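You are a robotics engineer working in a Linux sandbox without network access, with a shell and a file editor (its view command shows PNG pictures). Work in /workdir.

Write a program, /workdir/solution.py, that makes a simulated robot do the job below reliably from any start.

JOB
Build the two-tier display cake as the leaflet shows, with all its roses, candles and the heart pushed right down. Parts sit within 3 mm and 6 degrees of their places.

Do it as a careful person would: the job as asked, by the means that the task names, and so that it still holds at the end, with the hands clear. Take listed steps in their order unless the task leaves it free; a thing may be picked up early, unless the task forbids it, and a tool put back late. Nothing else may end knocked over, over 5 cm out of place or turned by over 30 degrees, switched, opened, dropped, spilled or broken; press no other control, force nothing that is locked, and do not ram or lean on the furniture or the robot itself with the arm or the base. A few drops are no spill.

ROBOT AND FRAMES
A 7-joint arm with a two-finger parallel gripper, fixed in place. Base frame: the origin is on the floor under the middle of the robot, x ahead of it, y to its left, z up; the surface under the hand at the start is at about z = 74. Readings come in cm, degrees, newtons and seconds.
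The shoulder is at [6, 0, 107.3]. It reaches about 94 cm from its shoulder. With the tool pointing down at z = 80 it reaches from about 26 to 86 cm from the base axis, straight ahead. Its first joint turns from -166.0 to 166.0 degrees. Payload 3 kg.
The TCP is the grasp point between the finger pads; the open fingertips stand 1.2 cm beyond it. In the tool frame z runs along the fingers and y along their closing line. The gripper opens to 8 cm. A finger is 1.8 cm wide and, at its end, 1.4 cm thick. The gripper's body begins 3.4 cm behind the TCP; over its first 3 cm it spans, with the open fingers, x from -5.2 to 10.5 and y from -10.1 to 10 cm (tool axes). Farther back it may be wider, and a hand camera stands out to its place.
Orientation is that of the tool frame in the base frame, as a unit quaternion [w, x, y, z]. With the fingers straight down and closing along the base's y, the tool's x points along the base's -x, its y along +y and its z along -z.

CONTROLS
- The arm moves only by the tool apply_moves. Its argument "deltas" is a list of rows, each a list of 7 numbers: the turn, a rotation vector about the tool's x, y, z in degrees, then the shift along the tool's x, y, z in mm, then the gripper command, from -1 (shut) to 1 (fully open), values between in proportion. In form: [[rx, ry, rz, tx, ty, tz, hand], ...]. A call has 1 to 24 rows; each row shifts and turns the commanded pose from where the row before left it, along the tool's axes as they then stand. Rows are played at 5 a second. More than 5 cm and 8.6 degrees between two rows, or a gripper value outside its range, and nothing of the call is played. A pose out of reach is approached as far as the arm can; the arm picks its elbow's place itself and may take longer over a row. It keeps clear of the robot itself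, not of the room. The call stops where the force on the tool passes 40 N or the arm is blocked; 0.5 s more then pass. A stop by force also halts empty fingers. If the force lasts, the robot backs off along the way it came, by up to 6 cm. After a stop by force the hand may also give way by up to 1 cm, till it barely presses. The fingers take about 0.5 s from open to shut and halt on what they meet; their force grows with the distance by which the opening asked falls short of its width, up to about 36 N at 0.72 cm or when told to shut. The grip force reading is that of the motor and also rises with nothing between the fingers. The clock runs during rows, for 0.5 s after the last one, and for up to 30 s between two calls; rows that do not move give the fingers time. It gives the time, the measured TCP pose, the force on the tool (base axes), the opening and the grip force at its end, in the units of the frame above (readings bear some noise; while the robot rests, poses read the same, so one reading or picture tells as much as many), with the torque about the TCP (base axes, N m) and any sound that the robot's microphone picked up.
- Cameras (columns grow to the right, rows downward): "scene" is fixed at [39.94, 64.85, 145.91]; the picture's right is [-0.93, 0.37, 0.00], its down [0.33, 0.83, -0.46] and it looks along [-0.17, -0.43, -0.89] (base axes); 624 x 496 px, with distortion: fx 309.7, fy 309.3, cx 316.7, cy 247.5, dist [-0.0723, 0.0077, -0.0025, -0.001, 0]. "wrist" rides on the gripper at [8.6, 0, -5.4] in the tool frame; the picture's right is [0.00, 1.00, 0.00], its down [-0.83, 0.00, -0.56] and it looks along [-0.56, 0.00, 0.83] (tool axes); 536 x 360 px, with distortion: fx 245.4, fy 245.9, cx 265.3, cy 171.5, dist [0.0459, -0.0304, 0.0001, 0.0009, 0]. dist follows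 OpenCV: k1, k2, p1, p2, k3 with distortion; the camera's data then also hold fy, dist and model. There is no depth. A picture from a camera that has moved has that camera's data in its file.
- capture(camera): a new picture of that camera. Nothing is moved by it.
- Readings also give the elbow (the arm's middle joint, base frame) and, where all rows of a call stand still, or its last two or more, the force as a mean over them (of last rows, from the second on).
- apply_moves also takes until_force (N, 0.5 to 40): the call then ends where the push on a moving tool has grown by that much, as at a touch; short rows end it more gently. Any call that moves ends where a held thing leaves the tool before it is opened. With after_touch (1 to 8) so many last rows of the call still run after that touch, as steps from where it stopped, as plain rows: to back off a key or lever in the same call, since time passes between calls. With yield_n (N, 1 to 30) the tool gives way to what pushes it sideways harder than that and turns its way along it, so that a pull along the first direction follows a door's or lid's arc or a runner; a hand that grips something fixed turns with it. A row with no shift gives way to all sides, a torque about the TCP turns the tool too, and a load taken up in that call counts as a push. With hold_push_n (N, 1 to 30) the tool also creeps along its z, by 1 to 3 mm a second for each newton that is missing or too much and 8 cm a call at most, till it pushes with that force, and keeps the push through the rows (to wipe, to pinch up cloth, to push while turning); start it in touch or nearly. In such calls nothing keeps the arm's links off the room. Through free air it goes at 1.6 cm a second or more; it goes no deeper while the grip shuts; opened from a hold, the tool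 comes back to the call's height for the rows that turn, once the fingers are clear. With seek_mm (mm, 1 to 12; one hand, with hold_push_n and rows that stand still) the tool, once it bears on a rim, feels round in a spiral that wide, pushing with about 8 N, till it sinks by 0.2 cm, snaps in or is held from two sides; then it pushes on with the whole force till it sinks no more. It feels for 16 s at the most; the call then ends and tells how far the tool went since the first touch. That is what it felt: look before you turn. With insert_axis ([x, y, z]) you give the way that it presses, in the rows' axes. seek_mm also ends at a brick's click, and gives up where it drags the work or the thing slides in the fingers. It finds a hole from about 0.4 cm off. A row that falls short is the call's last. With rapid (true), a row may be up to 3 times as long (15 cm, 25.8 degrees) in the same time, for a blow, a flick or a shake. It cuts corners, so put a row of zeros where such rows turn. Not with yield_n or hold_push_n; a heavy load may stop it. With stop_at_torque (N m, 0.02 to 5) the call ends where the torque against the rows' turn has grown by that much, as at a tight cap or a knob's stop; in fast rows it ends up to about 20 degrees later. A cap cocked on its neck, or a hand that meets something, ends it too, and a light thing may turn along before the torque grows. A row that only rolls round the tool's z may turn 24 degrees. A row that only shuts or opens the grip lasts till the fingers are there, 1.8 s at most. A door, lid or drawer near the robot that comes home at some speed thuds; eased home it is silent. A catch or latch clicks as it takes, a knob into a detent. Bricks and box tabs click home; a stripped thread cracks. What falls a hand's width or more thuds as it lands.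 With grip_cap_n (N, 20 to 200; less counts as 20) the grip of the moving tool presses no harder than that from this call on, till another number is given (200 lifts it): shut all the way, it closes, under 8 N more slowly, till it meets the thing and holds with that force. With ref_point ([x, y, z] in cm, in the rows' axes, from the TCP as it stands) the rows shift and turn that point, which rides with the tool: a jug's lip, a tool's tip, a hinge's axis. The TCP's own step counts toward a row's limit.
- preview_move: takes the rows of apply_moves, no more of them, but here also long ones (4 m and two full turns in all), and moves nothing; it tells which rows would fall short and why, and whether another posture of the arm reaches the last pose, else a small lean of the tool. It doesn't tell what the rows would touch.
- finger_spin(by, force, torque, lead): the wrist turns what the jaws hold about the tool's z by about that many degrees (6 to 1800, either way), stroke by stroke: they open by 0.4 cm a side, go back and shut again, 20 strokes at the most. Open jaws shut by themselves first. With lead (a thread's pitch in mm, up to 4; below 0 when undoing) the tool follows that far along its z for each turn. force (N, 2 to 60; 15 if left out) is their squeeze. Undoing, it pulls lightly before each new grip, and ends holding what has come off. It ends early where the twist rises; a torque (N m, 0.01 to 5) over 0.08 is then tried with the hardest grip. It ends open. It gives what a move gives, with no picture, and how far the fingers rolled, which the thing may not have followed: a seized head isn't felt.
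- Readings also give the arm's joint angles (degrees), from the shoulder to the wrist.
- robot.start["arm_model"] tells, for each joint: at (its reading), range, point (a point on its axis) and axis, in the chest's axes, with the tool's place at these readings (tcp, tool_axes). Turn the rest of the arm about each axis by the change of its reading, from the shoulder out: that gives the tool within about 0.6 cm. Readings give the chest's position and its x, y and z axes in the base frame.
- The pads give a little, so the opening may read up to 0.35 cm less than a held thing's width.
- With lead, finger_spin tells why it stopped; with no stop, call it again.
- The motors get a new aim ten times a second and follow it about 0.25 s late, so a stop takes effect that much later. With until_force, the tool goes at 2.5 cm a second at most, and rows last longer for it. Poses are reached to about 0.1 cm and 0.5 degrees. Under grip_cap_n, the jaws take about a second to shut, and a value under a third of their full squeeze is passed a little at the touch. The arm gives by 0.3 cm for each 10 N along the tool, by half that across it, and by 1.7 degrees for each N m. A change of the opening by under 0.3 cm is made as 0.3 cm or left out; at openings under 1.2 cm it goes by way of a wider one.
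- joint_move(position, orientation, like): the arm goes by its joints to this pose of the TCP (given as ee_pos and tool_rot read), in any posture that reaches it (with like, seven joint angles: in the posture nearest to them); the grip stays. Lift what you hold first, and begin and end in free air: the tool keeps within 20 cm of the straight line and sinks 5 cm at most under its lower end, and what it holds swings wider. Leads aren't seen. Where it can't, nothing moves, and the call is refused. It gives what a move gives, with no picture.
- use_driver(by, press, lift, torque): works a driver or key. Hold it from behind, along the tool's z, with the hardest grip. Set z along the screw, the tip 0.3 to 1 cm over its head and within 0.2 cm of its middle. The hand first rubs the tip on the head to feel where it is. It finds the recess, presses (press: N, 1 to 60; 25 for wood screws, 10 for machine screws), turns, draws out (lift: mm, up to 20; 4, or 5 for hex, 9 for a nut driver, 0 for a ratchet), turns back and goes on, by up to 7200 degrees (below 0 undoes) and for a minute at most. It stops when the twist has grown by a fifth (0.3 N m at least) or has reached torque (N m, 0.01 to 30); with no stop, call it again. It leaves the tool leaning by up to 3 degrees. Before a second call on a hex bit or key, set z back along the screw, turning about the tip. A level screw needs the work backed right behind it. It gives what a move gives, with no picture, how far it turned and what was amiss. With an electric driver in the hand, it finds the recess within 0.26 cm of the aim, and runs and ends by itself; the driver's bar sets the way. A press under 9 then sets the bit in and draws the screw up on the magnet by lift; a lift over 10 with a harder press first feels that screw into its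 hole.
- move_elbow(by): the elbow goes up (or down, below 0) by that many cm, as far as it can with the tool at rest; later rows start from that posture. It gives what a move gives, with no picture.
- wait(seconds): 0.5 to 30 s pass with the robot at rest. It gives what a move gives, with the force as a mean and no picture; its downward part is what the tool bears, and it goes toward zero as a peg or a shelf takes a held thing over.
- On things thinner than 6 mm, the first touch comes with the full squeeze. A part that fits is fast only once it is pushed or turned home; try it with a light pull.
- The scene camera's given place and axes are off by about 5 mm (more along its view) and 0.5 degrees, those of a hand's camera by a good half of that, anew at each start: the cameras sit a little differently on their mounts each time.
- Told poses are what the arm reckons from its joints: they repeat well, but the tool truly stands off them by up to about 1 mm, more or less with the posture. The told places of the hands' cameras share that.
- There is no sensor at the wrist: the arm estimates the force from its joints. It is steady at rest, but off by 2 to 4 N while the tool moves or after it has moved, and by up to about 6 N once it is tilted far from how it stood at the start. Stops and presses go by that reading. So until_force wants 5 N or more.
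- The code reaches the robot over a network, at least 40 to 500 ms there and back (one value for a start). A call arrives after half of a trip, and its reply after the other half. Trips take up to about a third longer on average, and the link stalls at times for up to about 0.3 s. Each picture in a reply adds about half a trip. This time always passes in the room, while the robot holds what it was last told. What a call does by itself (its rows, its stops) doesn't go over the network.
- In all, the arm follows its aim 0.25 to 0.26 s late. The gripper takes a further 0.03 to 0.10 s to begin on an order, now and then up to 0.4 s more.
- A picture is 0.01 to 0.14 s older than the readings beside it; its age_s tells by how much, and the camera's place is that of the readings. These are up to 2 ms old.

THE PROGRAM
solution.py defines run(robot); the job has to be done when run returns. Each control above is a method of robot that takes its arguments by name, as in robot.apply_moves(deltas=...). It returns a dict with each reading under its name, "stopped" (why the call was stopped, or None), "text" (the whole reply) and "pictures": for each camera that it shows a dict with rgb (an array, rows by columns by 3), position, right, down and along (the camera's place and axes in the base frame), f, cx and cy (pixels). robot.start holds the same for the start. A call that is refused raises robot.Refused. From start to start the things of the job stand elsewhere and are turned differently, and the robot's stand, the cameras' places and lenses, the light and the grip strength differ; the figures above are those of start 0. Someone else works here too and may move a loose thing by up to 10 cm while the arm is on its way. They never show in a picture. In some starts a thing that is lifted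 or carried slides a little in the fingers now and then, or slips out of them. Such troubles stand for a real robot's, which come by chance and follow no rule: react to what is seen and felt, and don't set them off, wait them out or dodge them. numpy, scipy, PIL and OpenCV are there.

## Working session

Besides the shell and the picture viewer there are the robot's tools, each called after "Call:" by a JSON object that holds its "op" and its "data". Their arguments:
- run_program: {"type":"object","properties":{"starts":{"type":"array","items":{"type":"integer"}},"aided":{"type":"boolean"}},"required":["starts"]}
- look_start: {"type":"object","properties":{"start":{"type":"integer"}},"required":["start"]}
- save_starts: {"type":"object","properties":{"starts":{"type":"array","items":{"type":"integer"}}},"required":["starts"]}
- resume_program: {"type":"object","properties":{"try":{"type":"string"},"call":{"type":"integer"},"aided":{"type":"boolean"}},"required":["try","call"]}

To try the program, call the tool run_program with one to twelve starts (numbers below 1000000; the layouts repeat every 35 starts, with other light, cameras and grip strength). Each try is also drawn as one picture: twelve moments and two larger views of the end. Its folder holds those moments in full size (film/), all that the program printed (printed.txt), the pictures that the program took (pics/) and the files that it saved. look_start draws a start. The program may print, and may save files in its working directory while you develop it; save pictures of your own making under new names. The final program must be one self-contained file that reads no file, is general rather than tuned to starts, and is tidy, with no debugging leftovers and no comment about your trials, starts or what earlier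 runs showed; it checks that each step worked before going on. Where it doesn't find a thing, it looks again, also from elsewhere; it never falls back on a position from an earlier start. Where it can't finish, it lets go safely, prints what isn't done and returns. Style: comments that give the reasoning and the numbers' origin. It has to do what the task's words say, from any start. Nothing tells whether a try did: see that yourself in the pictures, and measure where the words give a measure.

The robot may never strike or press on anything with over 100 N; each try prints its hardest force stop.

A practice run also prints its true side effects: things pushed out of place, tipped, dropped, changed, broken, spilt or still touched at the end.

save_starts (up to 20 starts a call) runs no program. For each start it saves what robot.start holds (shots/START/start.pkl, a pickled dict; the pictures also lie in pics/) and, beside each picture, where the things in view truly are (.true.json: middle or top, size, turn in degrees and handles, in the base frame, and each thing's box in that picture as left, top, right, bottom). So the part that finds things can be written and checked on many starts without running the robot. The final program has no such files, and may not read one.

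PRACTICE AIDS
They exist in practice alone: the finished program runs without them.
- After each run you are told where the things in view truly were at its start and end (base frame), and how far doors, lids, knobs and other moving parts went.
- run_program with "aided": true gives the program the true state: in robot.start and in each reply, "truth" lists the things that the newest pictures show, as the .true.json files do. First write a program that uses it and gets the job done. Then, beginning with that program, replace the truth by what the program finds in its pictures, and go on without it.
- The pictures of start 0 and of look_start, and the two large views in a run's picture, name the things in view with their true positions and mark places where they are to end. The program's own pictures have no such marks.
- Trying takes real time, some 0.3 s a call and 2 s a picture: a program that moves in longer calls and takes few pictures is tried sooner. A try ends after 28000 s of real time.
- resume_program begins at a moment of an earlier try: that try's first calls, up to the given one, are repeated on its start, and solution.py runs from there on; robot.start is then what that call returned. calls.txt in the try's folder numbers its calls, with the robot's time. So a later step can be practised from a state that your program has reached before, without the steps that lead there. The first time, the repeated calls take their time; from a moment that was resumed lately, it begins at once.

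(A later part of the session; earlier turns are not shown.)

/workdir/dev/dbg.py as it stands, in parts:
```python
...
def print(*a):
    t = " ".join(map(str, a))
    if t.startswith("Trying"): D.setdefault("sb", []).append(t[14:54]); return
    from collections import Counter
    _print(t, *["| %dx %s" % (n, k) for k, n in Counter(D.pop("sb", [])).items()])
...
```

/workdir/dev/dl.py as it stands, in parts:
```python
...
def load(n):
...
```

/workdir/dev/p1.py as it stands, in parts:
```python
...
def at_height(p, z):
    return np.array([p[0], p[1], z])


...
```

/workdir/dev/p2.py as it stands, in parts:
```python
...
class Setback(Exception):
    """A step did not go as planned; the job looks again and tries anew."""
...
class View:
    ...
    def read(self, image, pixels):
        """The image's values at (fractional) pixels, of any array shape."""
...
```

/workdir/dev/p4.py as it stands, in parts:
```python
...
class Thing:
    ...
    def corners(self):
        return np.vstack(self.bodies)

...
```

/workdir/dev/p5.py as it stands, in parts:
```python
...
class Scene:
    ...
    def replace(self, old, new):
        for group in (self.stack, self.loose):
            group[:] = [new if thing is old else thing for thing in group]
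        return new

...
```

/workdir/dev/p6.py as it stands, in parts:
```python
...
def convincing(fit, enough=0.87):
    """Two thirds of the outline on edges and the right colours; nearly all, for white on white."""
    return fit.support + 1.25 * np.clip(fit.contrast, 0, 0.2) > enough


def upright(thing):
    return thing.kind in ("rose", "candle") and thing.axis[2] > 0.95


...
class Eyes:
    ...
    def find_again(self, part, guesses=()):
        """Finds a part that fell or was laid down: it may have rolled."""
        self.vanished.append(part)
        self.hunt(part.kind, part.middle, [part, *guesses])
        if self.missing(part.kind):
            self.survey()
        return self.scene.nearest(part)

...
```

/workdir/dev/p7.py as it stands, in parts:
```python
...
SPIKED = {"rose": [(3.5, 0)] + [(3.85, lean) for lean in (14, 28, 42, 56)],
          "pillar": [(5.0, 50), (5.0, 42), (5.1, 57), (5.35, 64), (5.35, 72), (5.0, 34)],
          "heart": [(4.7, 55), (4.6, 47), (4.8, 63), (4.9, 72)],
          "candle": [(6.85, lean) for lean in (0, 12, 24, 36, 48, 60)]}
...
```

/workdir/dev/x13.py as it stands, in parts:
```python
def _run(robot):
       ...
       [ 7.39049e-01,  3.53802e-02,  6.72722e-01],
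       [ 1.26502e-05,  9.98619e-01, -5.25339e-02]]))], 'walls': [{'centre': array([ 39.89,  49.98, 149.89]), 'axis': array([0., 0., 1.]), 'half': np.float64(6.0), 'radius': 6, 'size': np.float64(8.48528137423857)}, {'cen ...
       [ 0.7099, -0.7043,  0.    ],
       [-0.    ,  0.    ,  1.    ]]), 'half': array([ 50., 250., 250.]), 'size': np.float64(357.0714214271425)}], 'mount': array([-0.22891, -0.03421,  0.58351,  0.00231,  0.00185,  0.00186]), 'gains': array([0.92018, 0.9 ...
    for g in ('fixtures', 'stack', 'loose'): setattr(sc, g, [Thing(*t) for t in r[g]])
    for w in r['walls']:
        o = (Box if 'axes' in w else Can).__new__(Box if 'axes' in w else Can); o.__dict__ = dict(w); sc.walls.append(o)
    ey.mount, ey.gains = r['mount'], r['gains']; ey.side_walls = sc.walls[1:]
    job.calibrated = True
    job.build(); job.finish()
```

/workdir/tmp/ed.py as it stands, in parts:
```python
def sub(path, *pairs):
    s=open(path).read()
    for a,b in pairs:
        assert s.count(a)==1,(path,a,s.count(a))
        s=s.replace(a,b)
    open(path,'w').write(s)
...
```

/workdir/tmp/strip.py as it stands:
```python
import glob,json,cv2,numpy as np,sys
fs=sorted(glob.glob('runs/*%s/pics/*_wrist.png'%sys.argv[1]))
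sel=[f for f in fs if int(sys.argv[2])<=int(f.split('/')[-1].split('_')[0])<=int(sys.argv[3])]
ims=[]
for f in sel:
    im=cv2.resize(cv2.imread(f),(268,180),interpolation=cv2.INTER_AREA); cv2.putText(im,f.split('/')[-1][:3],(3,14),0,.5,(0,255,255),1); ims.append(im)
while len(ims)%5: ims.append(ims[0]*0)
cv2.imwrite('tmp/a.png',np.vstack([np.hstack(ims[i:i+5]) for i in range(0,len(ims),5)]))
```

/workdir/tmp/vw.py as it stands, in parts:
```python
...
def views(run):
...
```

```bash
cd /workdir && python3 tmp/strip.py 082_start326 380 444 && sed -n 2369,2803p solution.py
```

```text
        return False

    def rake(self, part):
        """Pushes a part out of a corner with a candle's spike, 6 cm below the fingers.

        The hand is too wide for the gap behind the cake, and its fingers too short for the far
        end of the table. Tells whether it took a candle, which is then still in the hand.
        """
        arm, scene = self.arm, self.scene
        if part.kind not in SPIKED or part.corners[:, 2].min() > TABLE + 0.4 \
                or not self.take_rake(part):
            return False
        part = scene.nearest(part)
        for _ in range(8):
            plan = self.plan_push(part)
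            if not plan:
                break
            (style, _, stroke, _, outcome), station = plan
            self.approach(station)
            view = self.eyes.look(past_load=True)
            if not self.holding():
                raise Setback("the candle slipped out")
            self.check_grip(self.eyes.look())
            part = self.eyes.confirm(part, [view])
            # Down to 0.3 cm over the table, however far the candle may have slid in the fingers.
            down = (scene.held.moved(arm.p, arm.R).p[2] - TABLE - 0.3) * UP
            arm.must(not arm.feel(-down, force=8, pace=0.3))
            scene.loose.remove(part)
            self.astray, self.station = outcome, None
            arm.feel(stroke, force=8, pace=0.3)
            arm.shift(-0.4 * unit(stroke), pace=0.3)
            arm.shift(station.rise * UP, pace=1.0)
            self.astray = None
            part = self.eyes.find_again(outcome)
            if not part or self.plan_move(part, HEMMED_IN - 1)[1]:
                break
            # A stick may slip off, and a pillar may roll where it was to turn.
            self.missed[style] += (dist(part.middle, outcome.middle) > 2
                                   or angle_between(part.axis, outcome.axis) > 12)
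        return True

    def plan_push(self, part):
        """The first of a short row of pushes that frees a part, with its station, or None.

        The hand must be able to make every one of them, lest the part end out of its reach.
        """
        scene = self.scene
        solids, reached, visits = scene.solids([part]), set(), Counter()

        def ways_on(state, effort, first):
            for push in pushes(state, solids):
                # Promising are places far from tall things, and well within reach.
                place = push.after.middle
                promise = gap(place[None] + 4 * UP, solids, 10) - overreach(place) / 2
                # A push that meets the part aslant is apt to slip off, like one that went wide.
                total = effort + 1.5 + 5 * (self.missed[push.style] + (push.style[2] % 90 > 0))
                yield total - promise, tuple(np.round(place[:2] / 2.4)), total, push, first

        ways = list(ways_on(part, 0, None))
        scene.loose.remove(part)
        try:
            while ways and len(reached) < 250:
                # Each visit makes a spot dearer, so that the search spreads.
                cheapest = int(np.argmin([way[0] + 2 * visits[way[1]] for way in ways]))
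                _, spot, effort, push, first = ways.pop(cheapest)
                state = push.after
                cell = (*np.round(state.middle[:2] / 1.2), round(azimuth(state.axis) / 15))
                station = cell not in reached and self.raking(push)
                if station:
                    reached.add(cell)
                    visits[spot] += 1
                    first = first or (push, station)
                    if self.frees(push):
                        return first
                    ways += ways_on(state, effort, first)
        finally:
            scene.loose.append(part)
        return None

    def frees(self, push):
        """Whether a push leaves a part easy to grip, even if it ends 4 mm and 6 degrees off."""
        part, way = push.after, unit(push.stroke)
        return self.plan_move(part, HEMMED_IN - 2)[1] and all(
            self.plan_move(part.moved(far * way, turn(UP, by), part.middle), HEMMED_IN - 1)[1]
            for far, by in product((-0.4, 0.4), (-6, 6)))

    def raking(self, push):
        """The best station from which the held candle's tip makes a push."""
        held, poses = self.scene.held, []
        (_, off, bearing), start, stroke, part, _ = push
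        plumb, leans = swing(held.axis, -UP), (0, 9, -9, 18, -18, 27, -27)
        for around, lean, roll in product(range(0, 360, 15), leans, (0, 14, -14)):
            R = frame(-UP, heading(around)) @ turn([0, 1, 0], lean) @ turn([1, 0, 0], roll) @ plumb
            # A leaning spike meets the part, at the height of its axis, off its own tip.
            slant = level(R @ held.axis) * (part.middle[2] - start[2])
            # Leaning forward by more than 8 degrees, it would slip off the edge of a collar.
            if bearing == 90 or not off or R @ held.axis @ unit(stroke) < 0.14:
                poses.append((abs(lean) / 12 + abs(roll) / 8, start - slant - R @ held.p, R))
        return self.pilot.choose(poses, 2 * SHAPES["candle"][0].radius, [part], 4.0, stroke)

    # ---- putting ------------------------------------------------------------------------

    def let_go(self, part):
        """Opens the fingers and draws them clear: the heart's blade bars the way up."""
        arm = self.arm
        arm.set_opening(max(HANDLING[part.kind].opening, arm.width + 1.1))
        self.scene.held = None
        if part.kind == "heart" and part.axis[2] > 0.7:
            arm.shift(-3.5 * arm.R[:, 2], pace=0.8)
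        else:
            arm.shift(5 * UP, pace=1.0)

    def resting_places(self, kind):
        """Where a part could be laid down, the roomiest and handiest first, as (cost, part)."""
        scene, rest = self.scene, RESTS[kind][0][0]
        solids, places = scene.solids(), []
        if kind == "plate":
            places = [(0, Thing(kind, riser.p + rest.p)) for riser in scene.lying_about("riser")]
            rest = RESTS[kind][1][0]
        size = np.ptp(rest.corners, axis=0).max()
        for around, radius in product(range(0, 360, 15), (19, 24, 29)):
            spot = scene.cake.p + radius * heading(around)
            outward = level(spot - SHOULDER)
            free = gap(spot[None] + UP, solids, 14) - size / 2
            if free > 2 and 34 < np.linalg.norm(outward) < 70:
                # Best with its spike pointing away from the robot, as the hand then leans.
                for by in range(-120, 121, 30) if kind in SPIKED else [0]:
                    R = turn(UP, azimuth(outward) + by - azimuth(-rest.axis))
                    places.append((1 + abs(by) / 45 + (14 - size / 2 - free) / 3,
                                   rest.moved(spot - level(rest.middle), R, level(rest.middle))))
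        return sorted(places, key=lambda place: place[0])

    def laying(self, rest):
        """The best station from which the held part is laid down, about like `rest`."""
        held = self.scene.held
        opening = max(HANDLING[held.kind].opening, self.arm.width + 1.1)
        points = np.vstack([held.corners, finger_points(opening)])
        if held.kind in SPIKED:
            leans = [frame(-UP) @ turn([0, 1, 0], by) for by in range(-60, 61, 4)]
            axes = [turn(UP, azimuth(rest.axis) - azimuth(R @ held.axis)) @ R for R in leans]
        else:
            axes = [turn(UP, by) @ swing(held.axis, UP) for by in range(0, 360, 15)]
        risers = [riser for riser in self.scene.lying_about("riser")
                  if apart(riser.p, rest.p) < 1]
        poses = []
        for R in axes:
            p = rest.middle - R @ held.middle
            p[2] = max(p[2] * bool(risers), TABLE + 0.1 - (points @ R[2]).min())
            poses.append((angle_between(R @ held.axis, rest.axis) / 4, p, R))
        return self.pilot.choose(poses, opening, risers, 6.0)

    def set_down(self):
        """Lays the held part where it can be taken up again with a grip that puts it in place."""
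        arm, held = self.arm, self.scene.held
        best, station = np.inf, None
        for prior, rest in self.resting_places(held.kind)[:120:2]:
            option = prior < best - 3 and self.laying(rest)
            if option:
                with self.foreseen(held.kind):
                    cost = prior + option.cost + min(self.plan(rest)[0], 30)
                if cost < best:
                    best, station = cost, option
        if not station:
            raise Setback("there is no room to lay the %s down" % held.kind)
        self.approach(station)
        # It may hang lower than is thought, or higher: at the last the fingertips meet the table.
        tips = arm.p[2] + (finger_points(arm.width) @ arm.R[2]).min()
        if not (arm.feel(station.p + 1.5 * UP - arm.p, force=7, pace=0.3)
                or arm.feel(UP * (TABLE - 0.6 - tips + station.rise - 1.5), pace=0.12)):
            raise Setback("the table is not felt")
        arm.shift(0.1 * UP, pace=0.1)
        part = held.moved(arm.p, arm.R)
        self.astray, self.station = part, None
        self.let_go(part)

    def lower(self, seat, offset):
        """Lowers the held part at its seat until it bears; returns how high it then is."""
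        arm, depth = self.arm, HANDLING[seat.kind].depth
        p, R = pose_for(seat, self.scene.held)
        above = p + offset + UP * (depth + 0.7)
        arm.must(arm.glide(above, R, pace=0.5, until_force=12))
        arm.settle(above, R)
        pull = self.pull(seat)
        touched = ((pull.any() and arm.feel(pull - UP * (depth + 0.2), pace=0.12))
                   or arm.feel(UP * (p[2] - 1 - arm.p[2]), pace=0.12))
        high = arm.p[2] - p[2]
        if touched and seat.kind in SPIKED and high < depth - 0.35:
            # The spike is in its bore, where it may rub: a firm push takes it right down.
            arm.feel(-UP * (max(high, 0) + 0.8), force=13, pace=0.12)
        if not touched or not self.holding():
            raise Setback("the %s finds no seat" % seat.kind)
        return arm.p[2] - p[2]

    def place(self):
        """Puts the held part in its place and checks that it sits there."""
        arm, scene, eyes = self.arm, self.scene, self.eyes
        kind = scene.held.kind
        depth = HANDLING[kind].depth
        if self.borrowed(kind):
            for block in scene.lying_about("block"):
                eyes.inspect(block)
        elif self.lacking(kind):
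            return self.set_down()
        elif kind in SPIKED:
            eyes.locate_stack()
        for _ in range(2):
            station = self.placing(scene.held)
            if not station or self.failures >= 2:
                return self.set_down()
            self.approach(station)
            if not self.holding():
                raise Setback("the %s slipped out" % kind)
            before = scene.held
            if not self.check_grip(eyes.look()) and kind in SPIKED and not self.retaken:
                # It has swung far round in the fingers, and a touch would knock it out of them.
                self.retaken = True
                return self.set_down()
            if angle_between(before.axis, scene.held.axis) < 5:
                break
        seat = Thing(kind, self.seat(kind).p, station.R @ before.R)
        # Misses are tried along the camera's line of sight first: it judges that way worst.
        ahead = unit(level(arm.R @ (scene.held.p - CAMERA_PLACE)))
        aside = np.cross(UP, ahead)
        step = 0.3 if kind in SPIKED else 0.18
        for count, (a, b) in enumerate(((0, 0), (0, 0), (1, 0), (-1, 0), (0, 1), (0, -1), (2, 0),
                                        (-2, 0), (1, 1), (-1, 1), (1, -1), (-1, -1))):
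            high = self.lower(seat, step * (a * ahead + b * aside))
            if high < (0.65 if kind in SPIKED else 0.3) * depth:
                break
            arm.shift(0.7 * UP, pace=0.35)
            if count == 0:
                # On the hole's chamfer a tip stops up to 0.45 below the top, which tells nothing.
                sunk = 0 if -0.45 < high - depth < 0.1 else high - depth
                seen = self.check_grip(eyes.look(), sunk if kind in SPIKED else None)
                if angle_between(seat.axis, arm.R @ scene.held.axis) > 6:
                    raise Setback("the %s has turned in the fingers" % kind)
            elif count == 2 and kind in SPIKED and not seen:
                # It sits unlike anything expected, and more groping would work it out of the grip.
                arm.must(arm.shift(3 * UP, pace=1.0))
                return self.set_down()
        else:
            raise Setback("the %s does not go in" % kind)
        self.let_go(seat)
        self.station, self.failures, self.retaken = None, 0, False
        if self.borrowed(kind):
            scene.loose.append(eyes.confirm(seat, [eyes.look()]))
            return
        scene.stack.append(seat)
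        for tier in scene.mounted("tier"):
            scene.move_stack(self.pull(seat), first=scene.stack.index(tier))
        if not self.sits(scene.stack[-1]):
            self.astray = seat
            raise Setback("the %s does not sit in its place" % kind)

    def take_hold(self, part, grips, opening):
        """Grips a part that stands on the cake, gently; tells whether the hand can get at it."""
        arm = self.arm
        station = self.pilot.choose(grips, opening, [part], 5.0)
        if station:
            arm.set_opening(station.opening)
            self.approach(station)
            arm.must(arm.glide(station.p, station.R, pace=0.5, until_force=10))
            arm.settle(station.p, station.R)
            arm.squeeze(20)
        return bool(station)

    def square_heart(self):
        """The heart's round stem rolls in the fingers and in its hole: its blade is turned true."""
        arm, scene, eyes = self.arm, self.scene, self.eyes
        slack = np.array([0.15, 0.15, 0.1, 1.5, 1.5, 8])
        for _ in range(5):
            view, heart = eyes.locate_stack(), scene.mounted("heart")[0]
            fit = max((eyes.refit(heart.moved(0, turn(UP, by), heart.p), [view], slack, heart)
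                       for by in range(-84, 85, 12)), key=lambda fit: fit.merit)
            error = wrap(fit.thing.yaw - scene.cake.yaw, 180)
            # From above, the picture tells the turn to a degree.
            if abs(error) < 2.5 or fit.support < 0.7:
                return
            heart = scene.replace(heart, Thing("heart", heart.p, turn(UP, fit.thing.yaw)))
            # The pads take the two lobes; at 10.1 from the tip, they stay above the candles.
            grips = [(abs(lean) / 10 + height - 9.4, heart.point(UP * height),
                      frame(-UP, side * heart.R[:, 0]) @ turn([0, 1, 0], lean))
                     for side in (1, -1) for lean in (0, 15, -15) for height in (9.4, 10.1)]
            if not self.take_hold(heart, grips, 1.7):
                return
            back = turn(UP, -np.clip(error, -60, 60))
            arm.must(arm.glide(arm.p, back @ arm.R, turn_pace=2))
            self.let_go(scene.replace(heart, heart.moved(0, back, heart.p)))

    def centre_tier(self):
        """Each spike nudged the tier: it is drawn back by the candle that stands farthest off."""
        arm, scene = self.arm, self.scene
        # A third of the 3 mm allowed, at last a half; the rest is for the errors of the picture.
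        for enough in (0.1, 0.1, 0.13, 0.15, 0.15):
            self.eyes.locate_stack()
            candle = max(scene.mounted("candle"), key=lambda one: np.linalg.norm(self.pull(one)))
            pull = self.pull(candle)
            if np.linalg.norm(pull) < enough:
                return
            grips = [(cost + lean / 12, p, R) for height, lean in SPIKED["candle"][:3]
                     for cost, p, R in spiked_grips(candle, height, lean, 1)]
            if not self.take_hold(candle, grips, HANDLING["candle"].opening):
                return
            arm.shift(pull, pace=0.1)
            self.let_go(candle)

    def sits(self, seat):
        """Whether the stack's newest part stands in its place; else it is struck off again.

        One that stands high is pressed down.
        """
        scene, eyes = self.scene, self.eyes
        slack = np.array([0.1, 0.1, 0.4, 1.5, 1.5, 6] if seat.kind in SPIKED
                         else [0.3, 0.3, 0.3, 2, 2, 5])
        views = [eyes.look()]
        for attempt in range(3):
            fit = eyes.refit(seat, views, slack)
            off, askew = fit.thing.middle - seat.middle, angle_of(fit.thing.R @ seat.R.T)
            if seat.kind in SPIKED:
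                askew = angle_between(fit.thing.axis, seat.axis)
            # What stands straight at the right height, so near its place, can only be in it.
            if fit.support > 0.6 and askew < 4.5 and -0.35 < off[2] < 0.25 \
                    and apart(fit.thing.middle, seat.middle) < 0.4:
                if seat.kind == "tier":
                    scene.replace(seat, Thing("tier", at_height(fit.thing.middle, seat.p[2]),
                                              turn(UP, fit.thing.yaw)))
                return True
            if attempt == 1 and fit.support > 0.6 and off[2] > 0.2 and seat.kind in SPIKED:
                self.press(seat, off[2])
                views = []
            # Seen from a slant, a height shows; two such views also tell it from a shift.
            top = at_height(seat.middle, seat.corners[:, 2].max() - 1)
            views.append(eyes.look_at(top, 16, (45, 55, 35), [view.place for view in views]))
        scene.stack.remove(seat)
        return False

    def press(self, seat, high):
        """Pushes a part right down with the tips of the shut fingers."""
        arm = self.arm
        top = at_height(seat.p, seat.corners[:, 2].max() + high)
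        poses = [(lean / 15, top + UP * (0.3 - (FINGER @ R[2]).min()), R)
                 for lean in (0, 15) for around in range(0, 360, 15)
                 for R in [frame(-UP, heading(around)) @ turn([0, 1, 0], lean)]]
        station = self.pilot.choose(poses, 0.0, [seat], 4.0)
        if station:
            arm.set_opening(0)
            self.approach(station)
            arm.must(arm.glide(station.p + 0.5 * UP, station.R, pace=1.0))
            arm.feel(-UP * (high + 1.8), force=15, pace=0.12)
            arm.shift(4 * UP, pace=1.0)

    # ---- the whole ----------------------------------------------------------------------

    def recover(self, trouble):
        """Backs off after a setback, and looks anew at whatever may have changed."""
        arm, scene = self.arm, self.scene
        print("Trying again: %s." % trouble)
        if scene.held and not self.holding():
            self.astray, scene.held = scene.held.moved(arm.p, arm.R), None
        elif self.station:
            self.pilot.shunned.append(self.station)
        self.station = None
        self.failures += 1
        if not scene.held:
            arm.set_opening(min(arm.width + 0.5, 8))
        if not self.pilot.in_the_open(arm.p, arm.R):
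            arm.shift(4 * UP, pace=0.5, until_force=15)
        self.surveyed = self.surveyed and bool(scene.held or self.astray)

    def retrieve(self):
        """Looks for the part that went astray. If it fell right into its place, it stays there."""
        part, self.astray = self.astray, None
        seat = None if self.lacking(part.kind) else self.seat(part.kind)
        if not seat or apart(seat.p, part.middle) > 6:
            self.eyes.find_again(part)
            return
        self.scene.stack.append(seat)
        if not self.sits(seat):
            self.eyes.find_again(part, [seat])

    def true_up(self, kind):
        """Puts right what a step has left askew. Three failures show that it's best left alone."""
        if kind in ("heart", "candle") and self.failures < 3:
            self.square_heart()
        if kind == "candle" and self.failures < 3:
            self.centre_tier()

    def build(self):
        scene = self.scene
        for kind in LEAFLET_ORDER:
            # A part takes two steps, or five if it is laid down between; the rest is for setbacks.
            for _ in range(5 * KIT[kind] + 24):
                try:
                    if len(scene.mounted(kind)) == KIT[kind]:
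                        self.true_up(kind)
                        break
                    if not self.calibrated:
                        self.eyes.get_bearings()
                        self.calibrated = True
                    elif self.astray:
                        self.retrieve()
                    elif not self.surveyed:
                        self.eyes.survey()
                        self.surveyed = True
                    elif scene.held:
                        self.place()
                    elif not self.clear_behind():
                        self.fetch(kind)
                except Exception as trouble:
                    # A refused call or a fit that breaks down is met like any other setback.
                    self.recover(trouble)
            if len(scene.mounted(kind)) < KIT[kind]:
                return

    def finish(self):
        """Lets go of what is still held, takes the hand clear and tells what isn't done."""
        scene = self.scene
        try:
            if scene.held:
                self.set_down()
            self.eyes.overview([(0, -15)])
        except Exception as trouble:
            print("The hand could not be put away: %s." % trouble)
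        undone = ["%d of %d %s" % (KIT[kind] - len(scene.mounted(kind)), KIT[kind], kind)
                  for kind in LEAFLET_ORDER if len(scene.mounted(kind)) < KIT[kind]]
        print("Not in place: %s." % ", ".join(undone) if undone else "The cake is built.")


def run(robot):
    job = Job(robot)
    try:
        job.build()
    except Exception as trouble:
        print("Giving up: %s." % trouble)
    job.finish()
```

View /workdir/tmp/a.png

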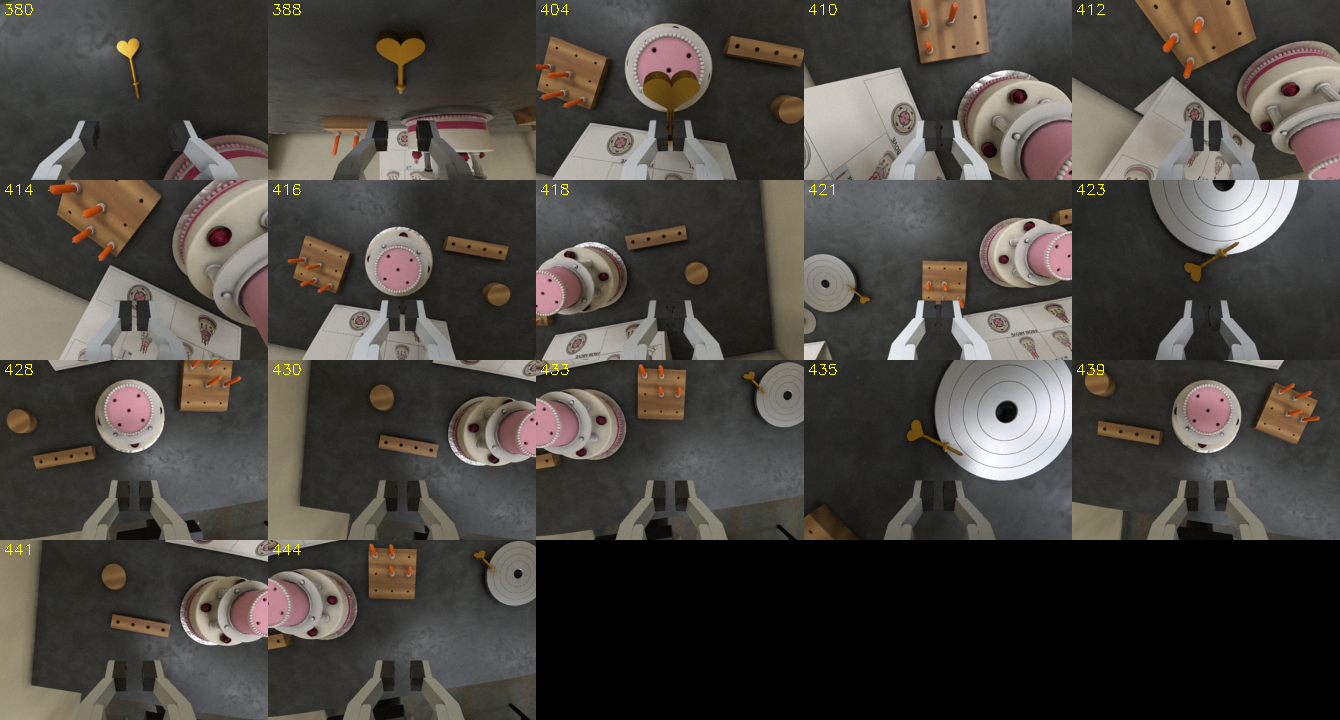

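```bash
cd /workdir && cat dev/build.sh; grep -n "def inspect\|def credible\|refuted" dev/*.py; cat tmp/ed.py; ls dev; sed -n 350,371p runs/082_start326/calls.txt | tr '\n' ';'; sed -n 880,960p solution.py; sed -n 1086,1100p solution.py; sed -n 1345,1362p solution.py
```

```text
cd /workdir/dev
if [ "$1" = final ]; then cat p1.py p2.py p3.py p4.py p5.py p6.py p7.py | grep -v '#DBG' > ../solution.py
else cat p1.py p2.py p3.py p4.py p5.py p6.py p7.py dbg.py $1 > ../solution.py; fi
python3 -m py_compile ../solution.py && wc -l ../solution.py
dev/p6.py:89:        self.refuted = []  # places at which a close look did not find the part that was expected
dev/p6.py:192:    def credible(self, fit):
dev/p6.py:194:        doubts = sum(dist(fit.thing.middle, place) < 4 for place in self.refuted)
dev/p6.py:327:                self.refuted.append(thing.middle)
dev/p6.py:351:    def inspect(self, part):

def sub(path, *pairs):
    s=open(path).read()
    for a,b in pairs:
        assert s.count(a)==1,(path,a,s.count(a))
        s=s.replace(a,b)
    open(path,'w').write(s)
def between(path,a,b,new):
    s=open(path).read(); i=s.index(a); j=s.index(b,i) if b else len(s); open(path,'w').write(s[:i]+new+s[j:])
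base0.py
build.sh
dbg.py
dl.py
kin0.py
lay.py
p1.py
p2.py
p3.py
p4.py
p5.py
p6.py
p7.py
t0.py
t1.py
t2.py
t3.py
x1.py
x10.py
x11.py
x12.py
x13.py
x14.py
x15.py
x16.py
x17.py
x18.py
x19.py
x2.py
x3.py
x4.py
x5.py
x6.py
x7.py
x8.py
x9.py
x_collect.py
x_common.py
x_m.py
x_t.py
xr.py
350 627.7 s apply_moves;351 629.7 s apply_moves;352 631.7 s apply_moves;353 633.4 s joint_move;354 634.7 s joint_move;355 635.9 s joint_move;356 637.1 s joint_move;357 638.8 s joint_move;358 640.8 s joint_move;359 641.6 s apply_moves;360 641.7 s capture;361 643.8 s joint_move;362 645.6 s joint_move;363 646.8 s apply_moves;364 649.1 s joint_move;365 649.3 s capture;366 652.1 s apply_moves;367 652.2 s capture;368 654.4 s apply_moves;369 654.5 s capture;370 657.7 s apply_moves;371 657.8 s capture;        * (0.2 + inside) * (1.3 - outside) * np.exp(-(offsets / span) ** 2)
    rows, best = np.arange(len(line)), np.argmax(score, 1)
    a, b, c = before[rows, best], here[rows, best], after[rows, best]
    offset = offsets[best] + 0.25 * np.clip((c - a) / np.maximum(2 * b - a - c, 1e-3), -1, 1)
    middle = len(offsets) // 2
    return offset, b * (score[rows, best] > 0), like[:, middle + 1] - like[:, middle + 8]


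class Fit:
    """A thing moved so that its outline lies on the edges that some views show.

    `slack` tells how far off it may have been: cm along and degrees about `axes`, round
    `pivot`. `screens` are solids that may hide it; `marks` are points on it (own frame) with
    their pixels in the first view. Of the result, `support` is the share of the outline that
    lies on edges, `contrast` how well the colours agree, `count` how many points were seen.
    """

    def __init__(self, thing, views, slack, screens=(), spans=NEAR, axes=np.eye(3),
                 pivot=None, marks=None):
        self.start, self.views, self.screens, self.axes = thing, views, screens, axes
        self.marks = marks
        self.pivot = thing.middle if pivot is None else pivot
        self.slack = np.concatenate([slack[:3], np.radians(slack[3:])])
        self.change = np.zeros(6)
        for span in spans:
            self.improve(span)
        self.thing = self.posed(self.change)
        misses, strengths, contrasts, _ = self.measure(2)
        self.count = len(misses)
        self.support = np.sum((np.abs(misses) < 1.2) & (strengths > 10)) / max(self.count, 20)
        self.contrast = contrasts.sum() / max(self.count, 20)
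        self.merit = self.support ** 2 * (max(self.contrast, 0) + 0.05)

    def posed(self, change):
        shift, spin = (change * self.slack).reshape(2, 3)
        return self.start.moved(self.axes @ shift, turn_by(self.axes @ spin), self.pivot)

    def measure(self, span):
        thing = self.posed(self.change)
        nudged = [self.posed(self.change + 1e-3 * np.eye(6)[i]) for i in range(6)]
        found = [(np.empty(0), np.empty(0), np.empty(0), np.empty((0, 6)))]
        for view in self.views:
            places, normals, numbers = outline(thing, view, self.screens)
            if len(places):
                pixels = view.project(thing.point(places))
                slopes = [((view.project(other.point(places)) - pixels) * normals).sum(1) / 1e-3
                          for other in nudged]
                found.append((*edges(thing, view, places, normals, numbers, span),
                              np.column_stack(slopes)))
        return [np.concatenate(column) for column in zip(*found)]

    def improve(self, span):
        misses, strengths, _, slopes = self.measure(span)
        if len(misses) < GLIMPSE and not self.marks:
            return
        # Shading makes a whole outline seem up to a pixel fatter or thinner: a seventh unknown.
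        slopes = np.column_stack([slopes, np.full(len(misses), 0.7)])
        # Neighbours err alike, so a whole outline counts as 25 points good to half a pixel.
        trust = ramp(strengths, 5, 20) * min(1, 25 / max(len(misses), 1)) / 0.5 ** 2
        if self.marks:
            places, pixels = self.marks
            things = [self.posed(self.change + by) for by in 1e-3 * np.eye(7, 6, -1)]
            now, *nudged = (self.views[0].project(thing.point(places)).ravel() for thing in things)
            slopes = np.vstack([slopes, np.column_stack([*(nudged - now) / 1e-3, 0 * now])])
            misses = np.append(misses, pixels.ravel() - now)
            trust = np.append(trust, np.full(len(now), 1 / 0.5 ** 2))
        step = np.zeros(7)
        for _ in range(4):
            weights = trust / (1 + ((misses - slopes @ step) / (0.4 * span)) ** 2)
            step = np.linalg.solve(slopes.T * weights @ slopes + np.eye(7),
                                   slopes.T @ (weights * misses) - np.append(self.change, 0))
        self.change = self.change + step[:6]


# --------------------------------------------------------------------------------------
# Searching the table
# --------------------------------------------------------------------------------------

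def resting(kind, tilt, height):
    return Thing(kind, UP * height, turn([1, 0, 0], tilt))

        return self.walls + [solid for thing in self.things(but) for solid in thing.solids]

    def mounted(self, kind):
        return [thing for thing in self.stack if thing.kind == kind]

    def lying_about(self, kind):
        return [thing for thing in self.loose if thing.kind == kind]

    def nearest(self, like):
        """The loose thing of the same kind that lies nearest to another, or None."""
        return min(self.lying_about(like.kind), default=None,
                   key=lambda thing: dist(thing.middle, like.middle))

    def replace(self, old, new):
        for group in (self.stack, self.loose):


def convincing(fit, enough=0.87):
    """Two thirds of the outline on edges and the right colours; nearly all, for white on white."""
    return fit.support + 1.25 * np.clip(fit.contrast, 0, 0.2) > enough


def upright(thing):
    return thing.kind in ("rose", "candle") and thing.axis[2] > 0.95


def overlap(thing, others, pieces=None):
    """Whether a thing would take up the same space as another, judged by so many pieces."""
    def within(a, b):
        return gap(np.array([body.mean(0) for body in a.bodies[:pieces]]), b.solids) < -0.1

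    return any(within(thing, other) or within(other, thing) for other in others)
```

```bash
cd /workdir && cat dev/dbg.py | head -120; for f in dev/x19.py dev/x18.py dev/x17.py; do echo "## $f"; cat $f; done
```

```text
import pickle, time
np.set_printoptions(precision=2, suppress=True, linewidth=220)
NM = {'pillar': 'cake pillar', 'heart': 'heart topper', 'rose': 'sugar rose', 'tier': 'top tier', 'plate': 'separator plate', 'candle': 'cake candle', 'cake': 'display cake'}
D = dict(truth=[], n=0, calls=0, job=None, clock=0)
def log(*a):
    with open("log.txt", "a") as f: _print("%3d/%3d" % (D["n"] - 1, D["calls"]), *[x for x in a if not (isinstance(x, str) and x == "")], file=f)
def err(t, R=np.eye(3)):
    c = [u for u in D["truth"] if u["name"] == NM.get(t.kind)]
    if not c: return "-"
    m = t.point(UP * {"rose": 2.1, "pillar": 4.15, "candle": 4.35, "heart": 4.75, "tier": 2.75, "plate": 0.6}.get(t.kind, 0))
    u = min(c, key=lambda u: np.linalg.norm(u["centre"] - m)); s = "e%s t%.0f/%d" % (R.T @ (m - u["centre"]), angle_between(t.axis, UP), u["tilt"])
    if t.kind in ("plate", "tier"): s += " y%.1f" % wrap(t.yaw - u["yaw"], 90)
    elif u["tilt"] > 45: s += " y%.1f" % wrap(azimuth(-t.axis) - 90 - u["yaw"])
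    elif t.kind == "heart": s += " y%.1f" % wrap(t.yaw - u["yaw"], 180)
    return s
def keep(eyes, picture, view):
    a, s = eyes.arm, eyes.scene; pack = lambda g: [(t.kind, t.p, t.R) for t in g]
    with open("views.pkl", "ab") as f:
        pickle.dump(dict(pic=dict(picture), p=a.p, R=a.R, q=a.q, w=a.width, mount=eyes.mount, gains=eyes.gains, truth=D["truth"], call=D["calls"], walls=[w.__dict__ for w in s.walls],
                         fixtures=pack(s.fixtures), stack=pack(s.stack), loose=pack(s.loose), held=pack([s.held] if s.held else [])), f)
    D["n"] += 1
class Spy:
    def __init__(s, robot): s.r = robot
    def __getattr__(s, name):
        f = getattr(s.r, name)
        if name in ("start", "Refused"): return f
        def g(**k):
            D["calls"] += 1; r = f(**k)
            if name == "capture": D["truth"] = r.get("truth", [])
            t = [l for l in r.get("text", "").split("\n") if "sound" in l or "heard" in l or "thud" in l]
            if t or (r.get("stopped") and "until_force" not in k): log("    !", name, r.get("stopped"), t)
            return r
        return g
def debug(job, robot): job.arm.robot = Spy(robot); D["job"] = job
_print = print
def print(*a):
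    t = " ".join(map(str, a))
    if t.startswith("Trying"): D.setdefault("sb", []).append(t[14:54]); return
    from collections import Counter
    _print(t, *["| %dx %s" % (n, k) for k, n in Counter(D.pop("sb", [])).items()])
def verdict(robot):
    T = {}
    for cam in ("scene", "wrist"):
        for u in robot.capture(camera=cam).get("truth", []): T[u["name"], tuple(np.round(u["centre"], 1))] = u
    T = list(T.values()); c = [u for u in T if u["name"] == "display cake"]
    if not c: return
    C, yaw, out = np.array(c[0]["centre"]), c[0]["yaw"], {}
    H = np.vstack([ROSE_HOLES, PILLAR_HOLES]) @ turn(UP, yaw).T; P = [np.array(u["centre"]) - C for u in T if u["name"] in (NM["rose"], NM["pillar"])]
    pr = [(h, level(p)) for p in P for h in H if np.linalg.norm(level(p) - h) < 0.4] + [(np.zeros(3), np.zeros(3))]
    if len(pr) > 3:
        x = least_squares(lambda x: np.ravel([turn(UP, x[2]) @ h + level(x) - p for h, p in pr]), [0, 0, 0.]).x; C = C + level(x); yaw += x[2]
    R = turn(UP, yaw); c[0] = dict(c[0], yaw=yaw)
    seats = dict(rose=ROSE_HOLES + UP * 81.9, pillar=PILLAR_HOLES + UP * 83.9, plate=[UP * 87.8], tier=[UP * 90.35], heart=[UP * 95.5], candle=TIER_HOLES[1:] + UP * 95.0)
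    for k, S in seats.items():
        us = [u for u in T if u["name"] == NM[k]]; e = [min(np.linalg.norm(R.T @ (u["centre"] - level(C)) - s) for s in S) for u in us]
        if us: out[k] = "%s%d %.2f t%d" % (k[:2], len(us), max(e), max(u["tilt"] for u in us)) + (" y%.0f" % wrap(us[0]["yaw"] - c[0]["yaw"], 180 if k == "heart" else 90) if k in ("plate", "tier", "heart") else "")
    _print("VERDICT", " | ".join(out.values()))
def crashed():
    import traceback; t = traceback.format_exc(); log(t); D["cr"] = D.get("cr", 0) + 1
    if D["cr"] < 2: _print("CRASH", [l.strip()[:110] for l in t.split("\n") if "line" in l][-2:], t.split("\n")[-2][:150])
_run = run
def run(robot):
    try: _run(robot); verdict(robot)
    except Exception:
        import traceback; t = traceback.format_exc(); log(t); _print("CRASH", [l.strip()[:110] for l in t.split("\n") if "line" in l][-2:], t.split("\n")[-2][:150])
## dev/x19.py
_rec = Job.recover
def _recover(self, trouble):
    D["cant"] = D.get("cant", 0) + ("get at" in str(trouble))
    if D["cant"] >= 2: raise RuntimeError("cut short")
    _rec(self, trouble)
Job.recover = _recover
## dev/x18.py
_rake, _lt = Job.rake, Job.lift_tier
def rake(self, part): return D.get('lifted') and _rake(self, part)
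def lift_tier(self, part):
    D['lifted'] = True; return _lt(self, part)
Job.rake, Job.lift_tier = rake, lift_tier
## dev/x17.py

def _run(robot):
    job = Job(robot); debug(job, robot); arm, scene = job.arm, job.scene
    rng = np.random.default_rng(int(np.asarray(robot.start["pictures"]["scene"]["rgb"]).sum()))
    todo = {k: (int(rng.integers(KIT[k])), str(rng.choice(["high", "low", "off"]))) for k in map(str, rng.choice(LEAFLET_ORDER, 3, replace=False))}
    _print("DROPS", todo); lower = job.lower
    def faulty(seat, offset):
        k = seat.kind
        if k in todo and not job.borrowed(k) and len(scene.mounted(k)) == todo[k][0]:
            how = todo.pop(k)[1]; p, R = pose_for(seat, scene.held)
            if how != "high": arm.glide(p + UP * (HANDLING[k].depth + 1.0) + (how == "off") * 0.8 * heading(rng.uniform(0, 360)), R, pace=0.5)
            log("INJECT", k, how); arm.set_opening(arm.width + 0.8); arm.play([[0] * 6] * 5)
            job.holding = lambda: job.__dict__.pop("holding") and False
            raise Setback("dropped " + k)
        return lower(seat, offset)
    job.lower = faulty
    job.build(); job.finish()
_tu = Job.true_up
def true_up(self, kind):
    st = D.setdefault('inj15', set())
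    if kind in ("heart", "candle") and kind not in st:
        st.add(kind); arm, scene = self.arm, self.scene
        self.eyes.locate_stack(); heart = scene.mounted("heart")[0]
        grips = [(abs(lean) / 10, heart.point(UP * 9.4), frame(-UP, side * heart.R[:, 0]) @ turn([0, 1, 0], lean)) for side in (1, -1) for lean in (0, 15, -15)]
        by = 8 if kind == "heart" else [-52, 75, 20][int(abs(scene.cake.p[0]) * 10) % 3]
        if self.take_hold(heart, grips, 1.7):
            arm.glide(arm.p, turn(UP, by) @ arm.R, turn_pace=2); self.let_go(heart); log("INJECT turn", by)
    return _tu(self, kind)
Job.true_up = true_up
```

```bash
cd /workdir && cat dev/xr.py | head -40; python3 - <<'E'
exec(open('tmp/ed.py').read())
sub('dev/p6.py',
('''    def credible(self, fit):
        """A light rim can pass for a part: where a close look said no, more proof is wanted."""
        doubts = sum(dist(fit.thing.middle, place) < 4 for place in self.refuted)
        return convincing(fit, 0.87 + 0.08 * min(doubts, 2))
''','''    def doubts(self, thing):
        """How many close looks have not found a part where this one is thought to be."""
        return sum(dist(thing.middle, place) < 4 for place in self.refuted)

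    def credible(self, fit):
        """A light rim can pass for a part: where a close look said no, more proof is wanted."""
        return convincing(fit, 0.87 + 0.08 * min(self.doubts(fit.thing), 2))
'''),
('''        scene = self.scene
        top = at_height(part.middle, part.corners[:, 2].max())
''','''        scene = self.scene
        if part.kind in SPIKED and not upright(part) and self.doubts(part) >= 2:
            # Plain from afar, yet wrong from near: it may lean on something that isn't of the kit.
            scene.loose.remove(part)
            kind, part = part.kind, self.find_again(part)
            if not part:
                raise Setback("the %s is not where it was" % kind)
        top = at_height(part.middle, part.corners[:, 2].max())
'''))
E
bash dev/build.sh
```

```text
def _run(robot):
    job = Job(robot); debug(job, robot); sc, ey = job.scene, job.eyes
    r = {'fixtures': [['leaflet', [68.95638907520397, 57.51603581103986, 74.04288824916479], [[0.7058037049242205, 0.6257534946430271, 0.33207483201423577], [-0.7084058342249019, 0.6224476600989709, 0.3327462764230987], [0.0015179431361888067, -0.4700973030973007, 0.8826132910110067]]]], 'stack': [['cake', [54.16140631154521, 42.846291858810375, 74.0], [[0.705688413519484, 0.7085223094753996, 0.0], [-0.7085223094753994, 0.7056884135194841, 0.0], [0.0, 0.0, 1.0]]], ['rose', [59.69496554854808, 48.35771836839755, 79.8], [[0.9963673465091304, -0.08515932603276963, -2.2714567618895763e-17], [0.08515932603276971, 0.9963673465091302, -1.7584938440482654e-17], [-2.336327053273791e-17, -1.571063902440232e-17, 1.0000000000000002]]], ['rose', [59.67283282113238, 37.3127326218075, 79.8], [[0.9664425259134577, -0.25688293852651106, -2.1901505773399067e-17], [0.25688293852651123, 0.9664425259134576, 3.7300599809168477e-17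], [-1.814641047007567e-17, 3.451942355485256e-17, 0.9999999999999998]]], ['rose', [48.64997980195804, 48.379851095813244, 79.8], [[-0.9654052480019097, -0.2607541123939738, -1.1385825211601656e-17], [0.26075411239397345, -0.9654052480019104, 1.2832087587617103e-19], [1.1068279766178383e-17, 2.8415771340721147e-18, 0.9999999999999997]]], ['rose', [48.62784707454234, 37.3348653492232, 79.8], [[0.9664425259134583, -0.256882938526511, 7.517072812642372e-17], [0.2568829385265114, 0.9664425259134579, 4.604060177452768e-17], [1.0094674812909601e-16, 4.044846332846497e-17, 1.0]]], ['pillar', [60.371393843457525, 42.83384784444475, 79.75], [[-0.4244335335410245, 0.905459096594584, -9.787321336080628e-17], [-0.9054590965945835, -0.4244335335410247, 7.006026367991656e-17], [-7.636527794085263e-18, -6.331232026850492e-17, 0.9999999999999997]]], ['pillar', [54.173850325910834, 49.05627939072269, 79.75], [[0.9071528382114199, -0.42080129292216356, 1.6320266171940664e-16], [0.4208012929221636, 0.9071528382114202, 1.6459615320683096e-16], [1.806592913875009e-16, 3.461675950285547e-17, 0.9999999999999992]]]], 'loose': [['tier', [50.52879673156447, 63.089786602826585, 74.00471244973397], [[0.9990669041203248, 0.043153666657872895, -0.0017556040017594277], [-0.04315755435659498, 0.9990657667920181, -0.002240340651486869], [0.0016572849445265696, 0.0023140177739904904, 0.9999959493559732]]], ['plate', [31.323205303065137, 70.08729973464025, 76.99785947531898], [[0.9999467115965538, 0.010256473258705148, -0.0011741905858199436], [-0.01025609502366223, 0.9999473511799312, 0.0003276936145016602], [0.00117748974686525, -0.00031563354200806105, 0.9999992569464056]]], ['block', [73.04910411060385, 22.585907104555965, 73.97533048070251], [[0.39039393477823175, -0.9206460181321087, -0.001866811683950488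], [0.9206478926077563, 0.39039352775258584, 0.0005927274150545496], [0.0001830990644393151, -0.0019500734305386215, 0.9999980818423345]]], ['candle', [77.92043615587407, 20.55531658032148, 74.60349392625714], [[0.999965427671591, -0.0003406926792053648, -0.00830827238783109], [0.0003462744077442357, 0.9999997153298487, 0.000670398580038045], [0.008308041622825566, -0.0006732523448986411, 0.9999652609844372]]], ['candle', [73.09259240528472, 22.605483185227097, 74.59193653980151], [[0.9999957291688282, 9.819368802060853e-05, 0.002920959106723181], [-9.03232555159199e-05, 0.9999963658071565, -0.0026944784632929528], [-0.0029212130721721036, 0.00269420312509459, 0.9999921038606793]]], ['bar', [30.52895938478548, 53.87935380941117, 73.99795788991523], [[-0.7057607345808601, -0.7084500054119302, -0.0006126628118243895], [0.7084499573419116, -0.7057609717705676, 0.0003296478541940515], [-0.000665932525528656, -0.00020138843117296882, 0.9999997579882564]]], ['riser', [31.323205303065137, 70.08729973464025, 74.0], [[1.0, 0.0, 0.0], [0.0, 1.0, 0.0], [0.0, 0.0, 1.0]]], ['heart', [53.41955920315162, 8.450975909640979, 74.81663727028668], [[-0.999591291156257, -0.0004005582205052055, -0.02858478962103534], [-0.028570452813552926, 0.048620435305311405, 0.9984086250111979], [0.0009898841323139984, 0.9988172469595397, -0.04861200783315353]]], ['pillar', [46.3609057475541, 88.19879794227191, 75.03070067823589], [[0.986826349981407, -0.14837623718312326, 0.0644844727182545], [0.06400307615510391, -0.008021898694688548, -0.9979174592039244], [0.14858452552354745, 0.9888984484671364, 0.0015803145992391136]]], ['candle', [75.82383579290892, 15.82329157712122, 74.58714045340501], [[0.17360038422535912, 0.9848133684708844, -0.0023528446265235845], [-0.9848157145819114, 0.17360212734475733, 0.0005565014772409805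], [0.0009565089268369, 0.002220509491899022, 0.9999970772098629]]], ['pillar', [55.87708126927582, 56.90385443148048, 75.01125036765418], [[0.028435121393484218, 0.010157591259459989, -0.9995440296510922], [-0.9907593243776764, 0.1329507058279589, -0.026834138304353803], [0.13261751403953953, 0.9910705994830303, 0.01384419771309462]]]], 'held': [], 'walls': [{'centre': [40.01, 64.85, 149.91], 'axis': [0.0, 0.0, 1.0], 'half': 6.0, 'radius': 6, 'size': 8.48528137423857}, {'centre': [-22.756520044399068, 120.09904765553347, 74.0], 'axes': [[-0.7056419541900836, -0.7085685799460769, 0.0], [0.7085685799460769, -0.7056419541900836, 0.0], [-0.0, 0.0, 1.0]], 'half': [50.0, 250.0, 250.0], 'size': 357.0714214271425}], 'mount': [-0.11215118443670893, 0.06383384924577905, 0.3748282496416103, -0.0021685514261384335, -0.00020493282905365088, 0.00039665319796577844], 'gains': [0.84554007246038, 0.8515679211184695, 0.8528920064211506]}
    T = lambda t: Thing(t[0], np.array(t[1]), np.array(t[2]))
    for g in ('fixtures', 'stack', 'loose'): setattr(sc, g, [T(t) for t in r[g]])
    for w in r['walls']:
        C = Box if 'axes' in w else Can; o = C.__new__(C); o.__dict__ = {k: np.array(v) if isinstance(v, list) else v for k, v in w.items()}; sc.walls.append(o)
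    ey.side_walls = sc.walls[1:]; ey.mount, ey.gains = np.array(r['mount']), np.array(r['gains']); sc.held = T(r['held'][0]) if r['held'] else None
    job.arm.opening = 0.0 if sc.held else job.arm.width; job.calibrated = job.surveyed = True
    job.build(); job.finish()
2921 ../solution.py
```

Call:
{"op": "run_program", "data": {"starts": [326], "aided": true}}

```text
start 326: the program ran to its end; ended at 971 s after 554 calls; force stops 0; side effects: none; picture: runs/083_start326/film.png
truly, at the start (base frame, cm): cake pillar middle [45.4, 24.9, 75.1], turned 93.0 degrees; sugar rose middle [65.2, -12.3, 76.7], turned -102.0 degrees; cake pillar middle [46.1, 40.0, 75.1], turned 64.0 degrees; sugar rose middle [64.1, -17.4, 76.7], turned -102.0 degrees; cake pillar middle [40.6, 1.3, 75.1], turned 127.0 degrees; sugar rose middle [63.0, -22.5, 76.7], turned -102.0 degrees; cake pillar middle [44.3, 12.9, 75.1], turned -98.0 degrees; sugar rose middle [70.2, -13.4, 76.7], turned -102.0 degrees; separator plate middle [68.8, 42.9, 77.6], turned -48.0 degrees; top tier middle [72.5, 24.8, 76.7], turned -101.0 degrees; heart topper middle [38.5, -5.3, 74.6], turned -89.0 degrees; cake candle middle [69.2, -18.4, 78.9], turned -102.0 degrees; cake candle middle [68.1, -23.5, 78.9], turned -102.0 degrees; cake candle middle [75.3, -14.4, 78.9], turned -102.0 degrees; cake candle middle [74.3, -19.5, 78.9], turned -102.0 degrees; display cake middle [63.6, 7.0, 78.1], turned -90.0 degrees
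truly, at the end (base frame, cm): cake pillar middle [59.2, 2.6, 83.9], turned 149.0 degrees; cake pillar middle [59.3, 11.4, 83.9], turned 71.0 degrees; sugar rose middle [63.6, 14.8, 81.9], turned -121.0 degrees; sugar rose middle [55.9, 7.0, 81.9], turned 89.0 degrees; sugar rose middle [63.7, -0.8, 81.9], turned 139.0 degrees; separator plate middle [63.6, 7.0, 87.8], turned -180.0 degrees; top tier middle [63.6, 7.0, 90.3], turned -180.0 degrees; heart topper middle [63.6, 7.0, 95.5], turned 90.0 degrees; cake candle middle [66.1, 4.5, 95.0], turned 80.0 degrees; cake candle middle [61.3, 9.3, 95.0], turned -102.0 degrees; cake candle middle [61.2, 4.5, 95.0], turned 118.0 degrees; cake candle middle [66.0, 9.4, 95.0], turned 178.0 degrees; display cake middle [63.6, 7.0, 78.1], turned -90.0 degrees; pillar block middle [54.6, 31.5, 75.5], turned -90.0 degrees
The cake is built.
VERDICT ro3 0.06 t0 | pi2 0.06 t0 | pl1 0.05 t0 y-0 | ti1 0.07 t0 y-0 | he1 0.05 t0 y-0 | ca4 0.12 t0
```

```bash
cd /workdir && ls runs/083_start326; OMP_NUM_THREADS=1 python3 - <<'E'
import pickle, numpy as np
rs=[]
with open('runs/083_start326/views.pkl','rb') as f:
    while True:
        try: rs.append(pickle.load(f))
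        except EOFError: break
r=[x for x in rs if x['held'] and x['held'][0][0]=='heart'][0]
L=lambda g:[[k,np.round(p,4).tolist(),np.round(R,6).tolist()] for k,p,R in g]
d=dict(fixtures=L(r['fixtures']),stack=L(r['stack']),loose=L(r['loose']),held=[],walls=[{k:(np.asarray(v).tolist()) for k,v in w.items()} for w in r['walls']],mount=r['mount'].tolist(),gains=r['gains'].tolist())
print([t[0] for t in d['stack']],[t[0] for t in d['loose']],[w['centre'] for w in d['walls']])
s=open('dev/xr.py').read().split('\n')
i=[n for n,l in enumerate(s) if l.startswith('    r = {')][0]
s[i]='    r = '+repr(d)
s='\n'.join(s).replace('job.calibrated = job.surveyed = True','job.calibrated = True')
open('dev/x20.py','w').write(s)
E
bash dev/build.sh x20.py
```

```text
calls.txt
film
film.png
log.txt
pics
printed.txt
solution.py
views.pkl
['cake', 'rose', 'rose', 'rose', 'rose', 'pillar', 'pillar', 'pillar', 'pillar', 'plate', 'tier'] ['block', 'candle', 'candle', 'candle', 'candle', 'bar', 'riser'] [[22.21, 49.82, 149.87], [63.55709720934777, 115.02041290187826, 74.0]]
2932 ../solution.py
```

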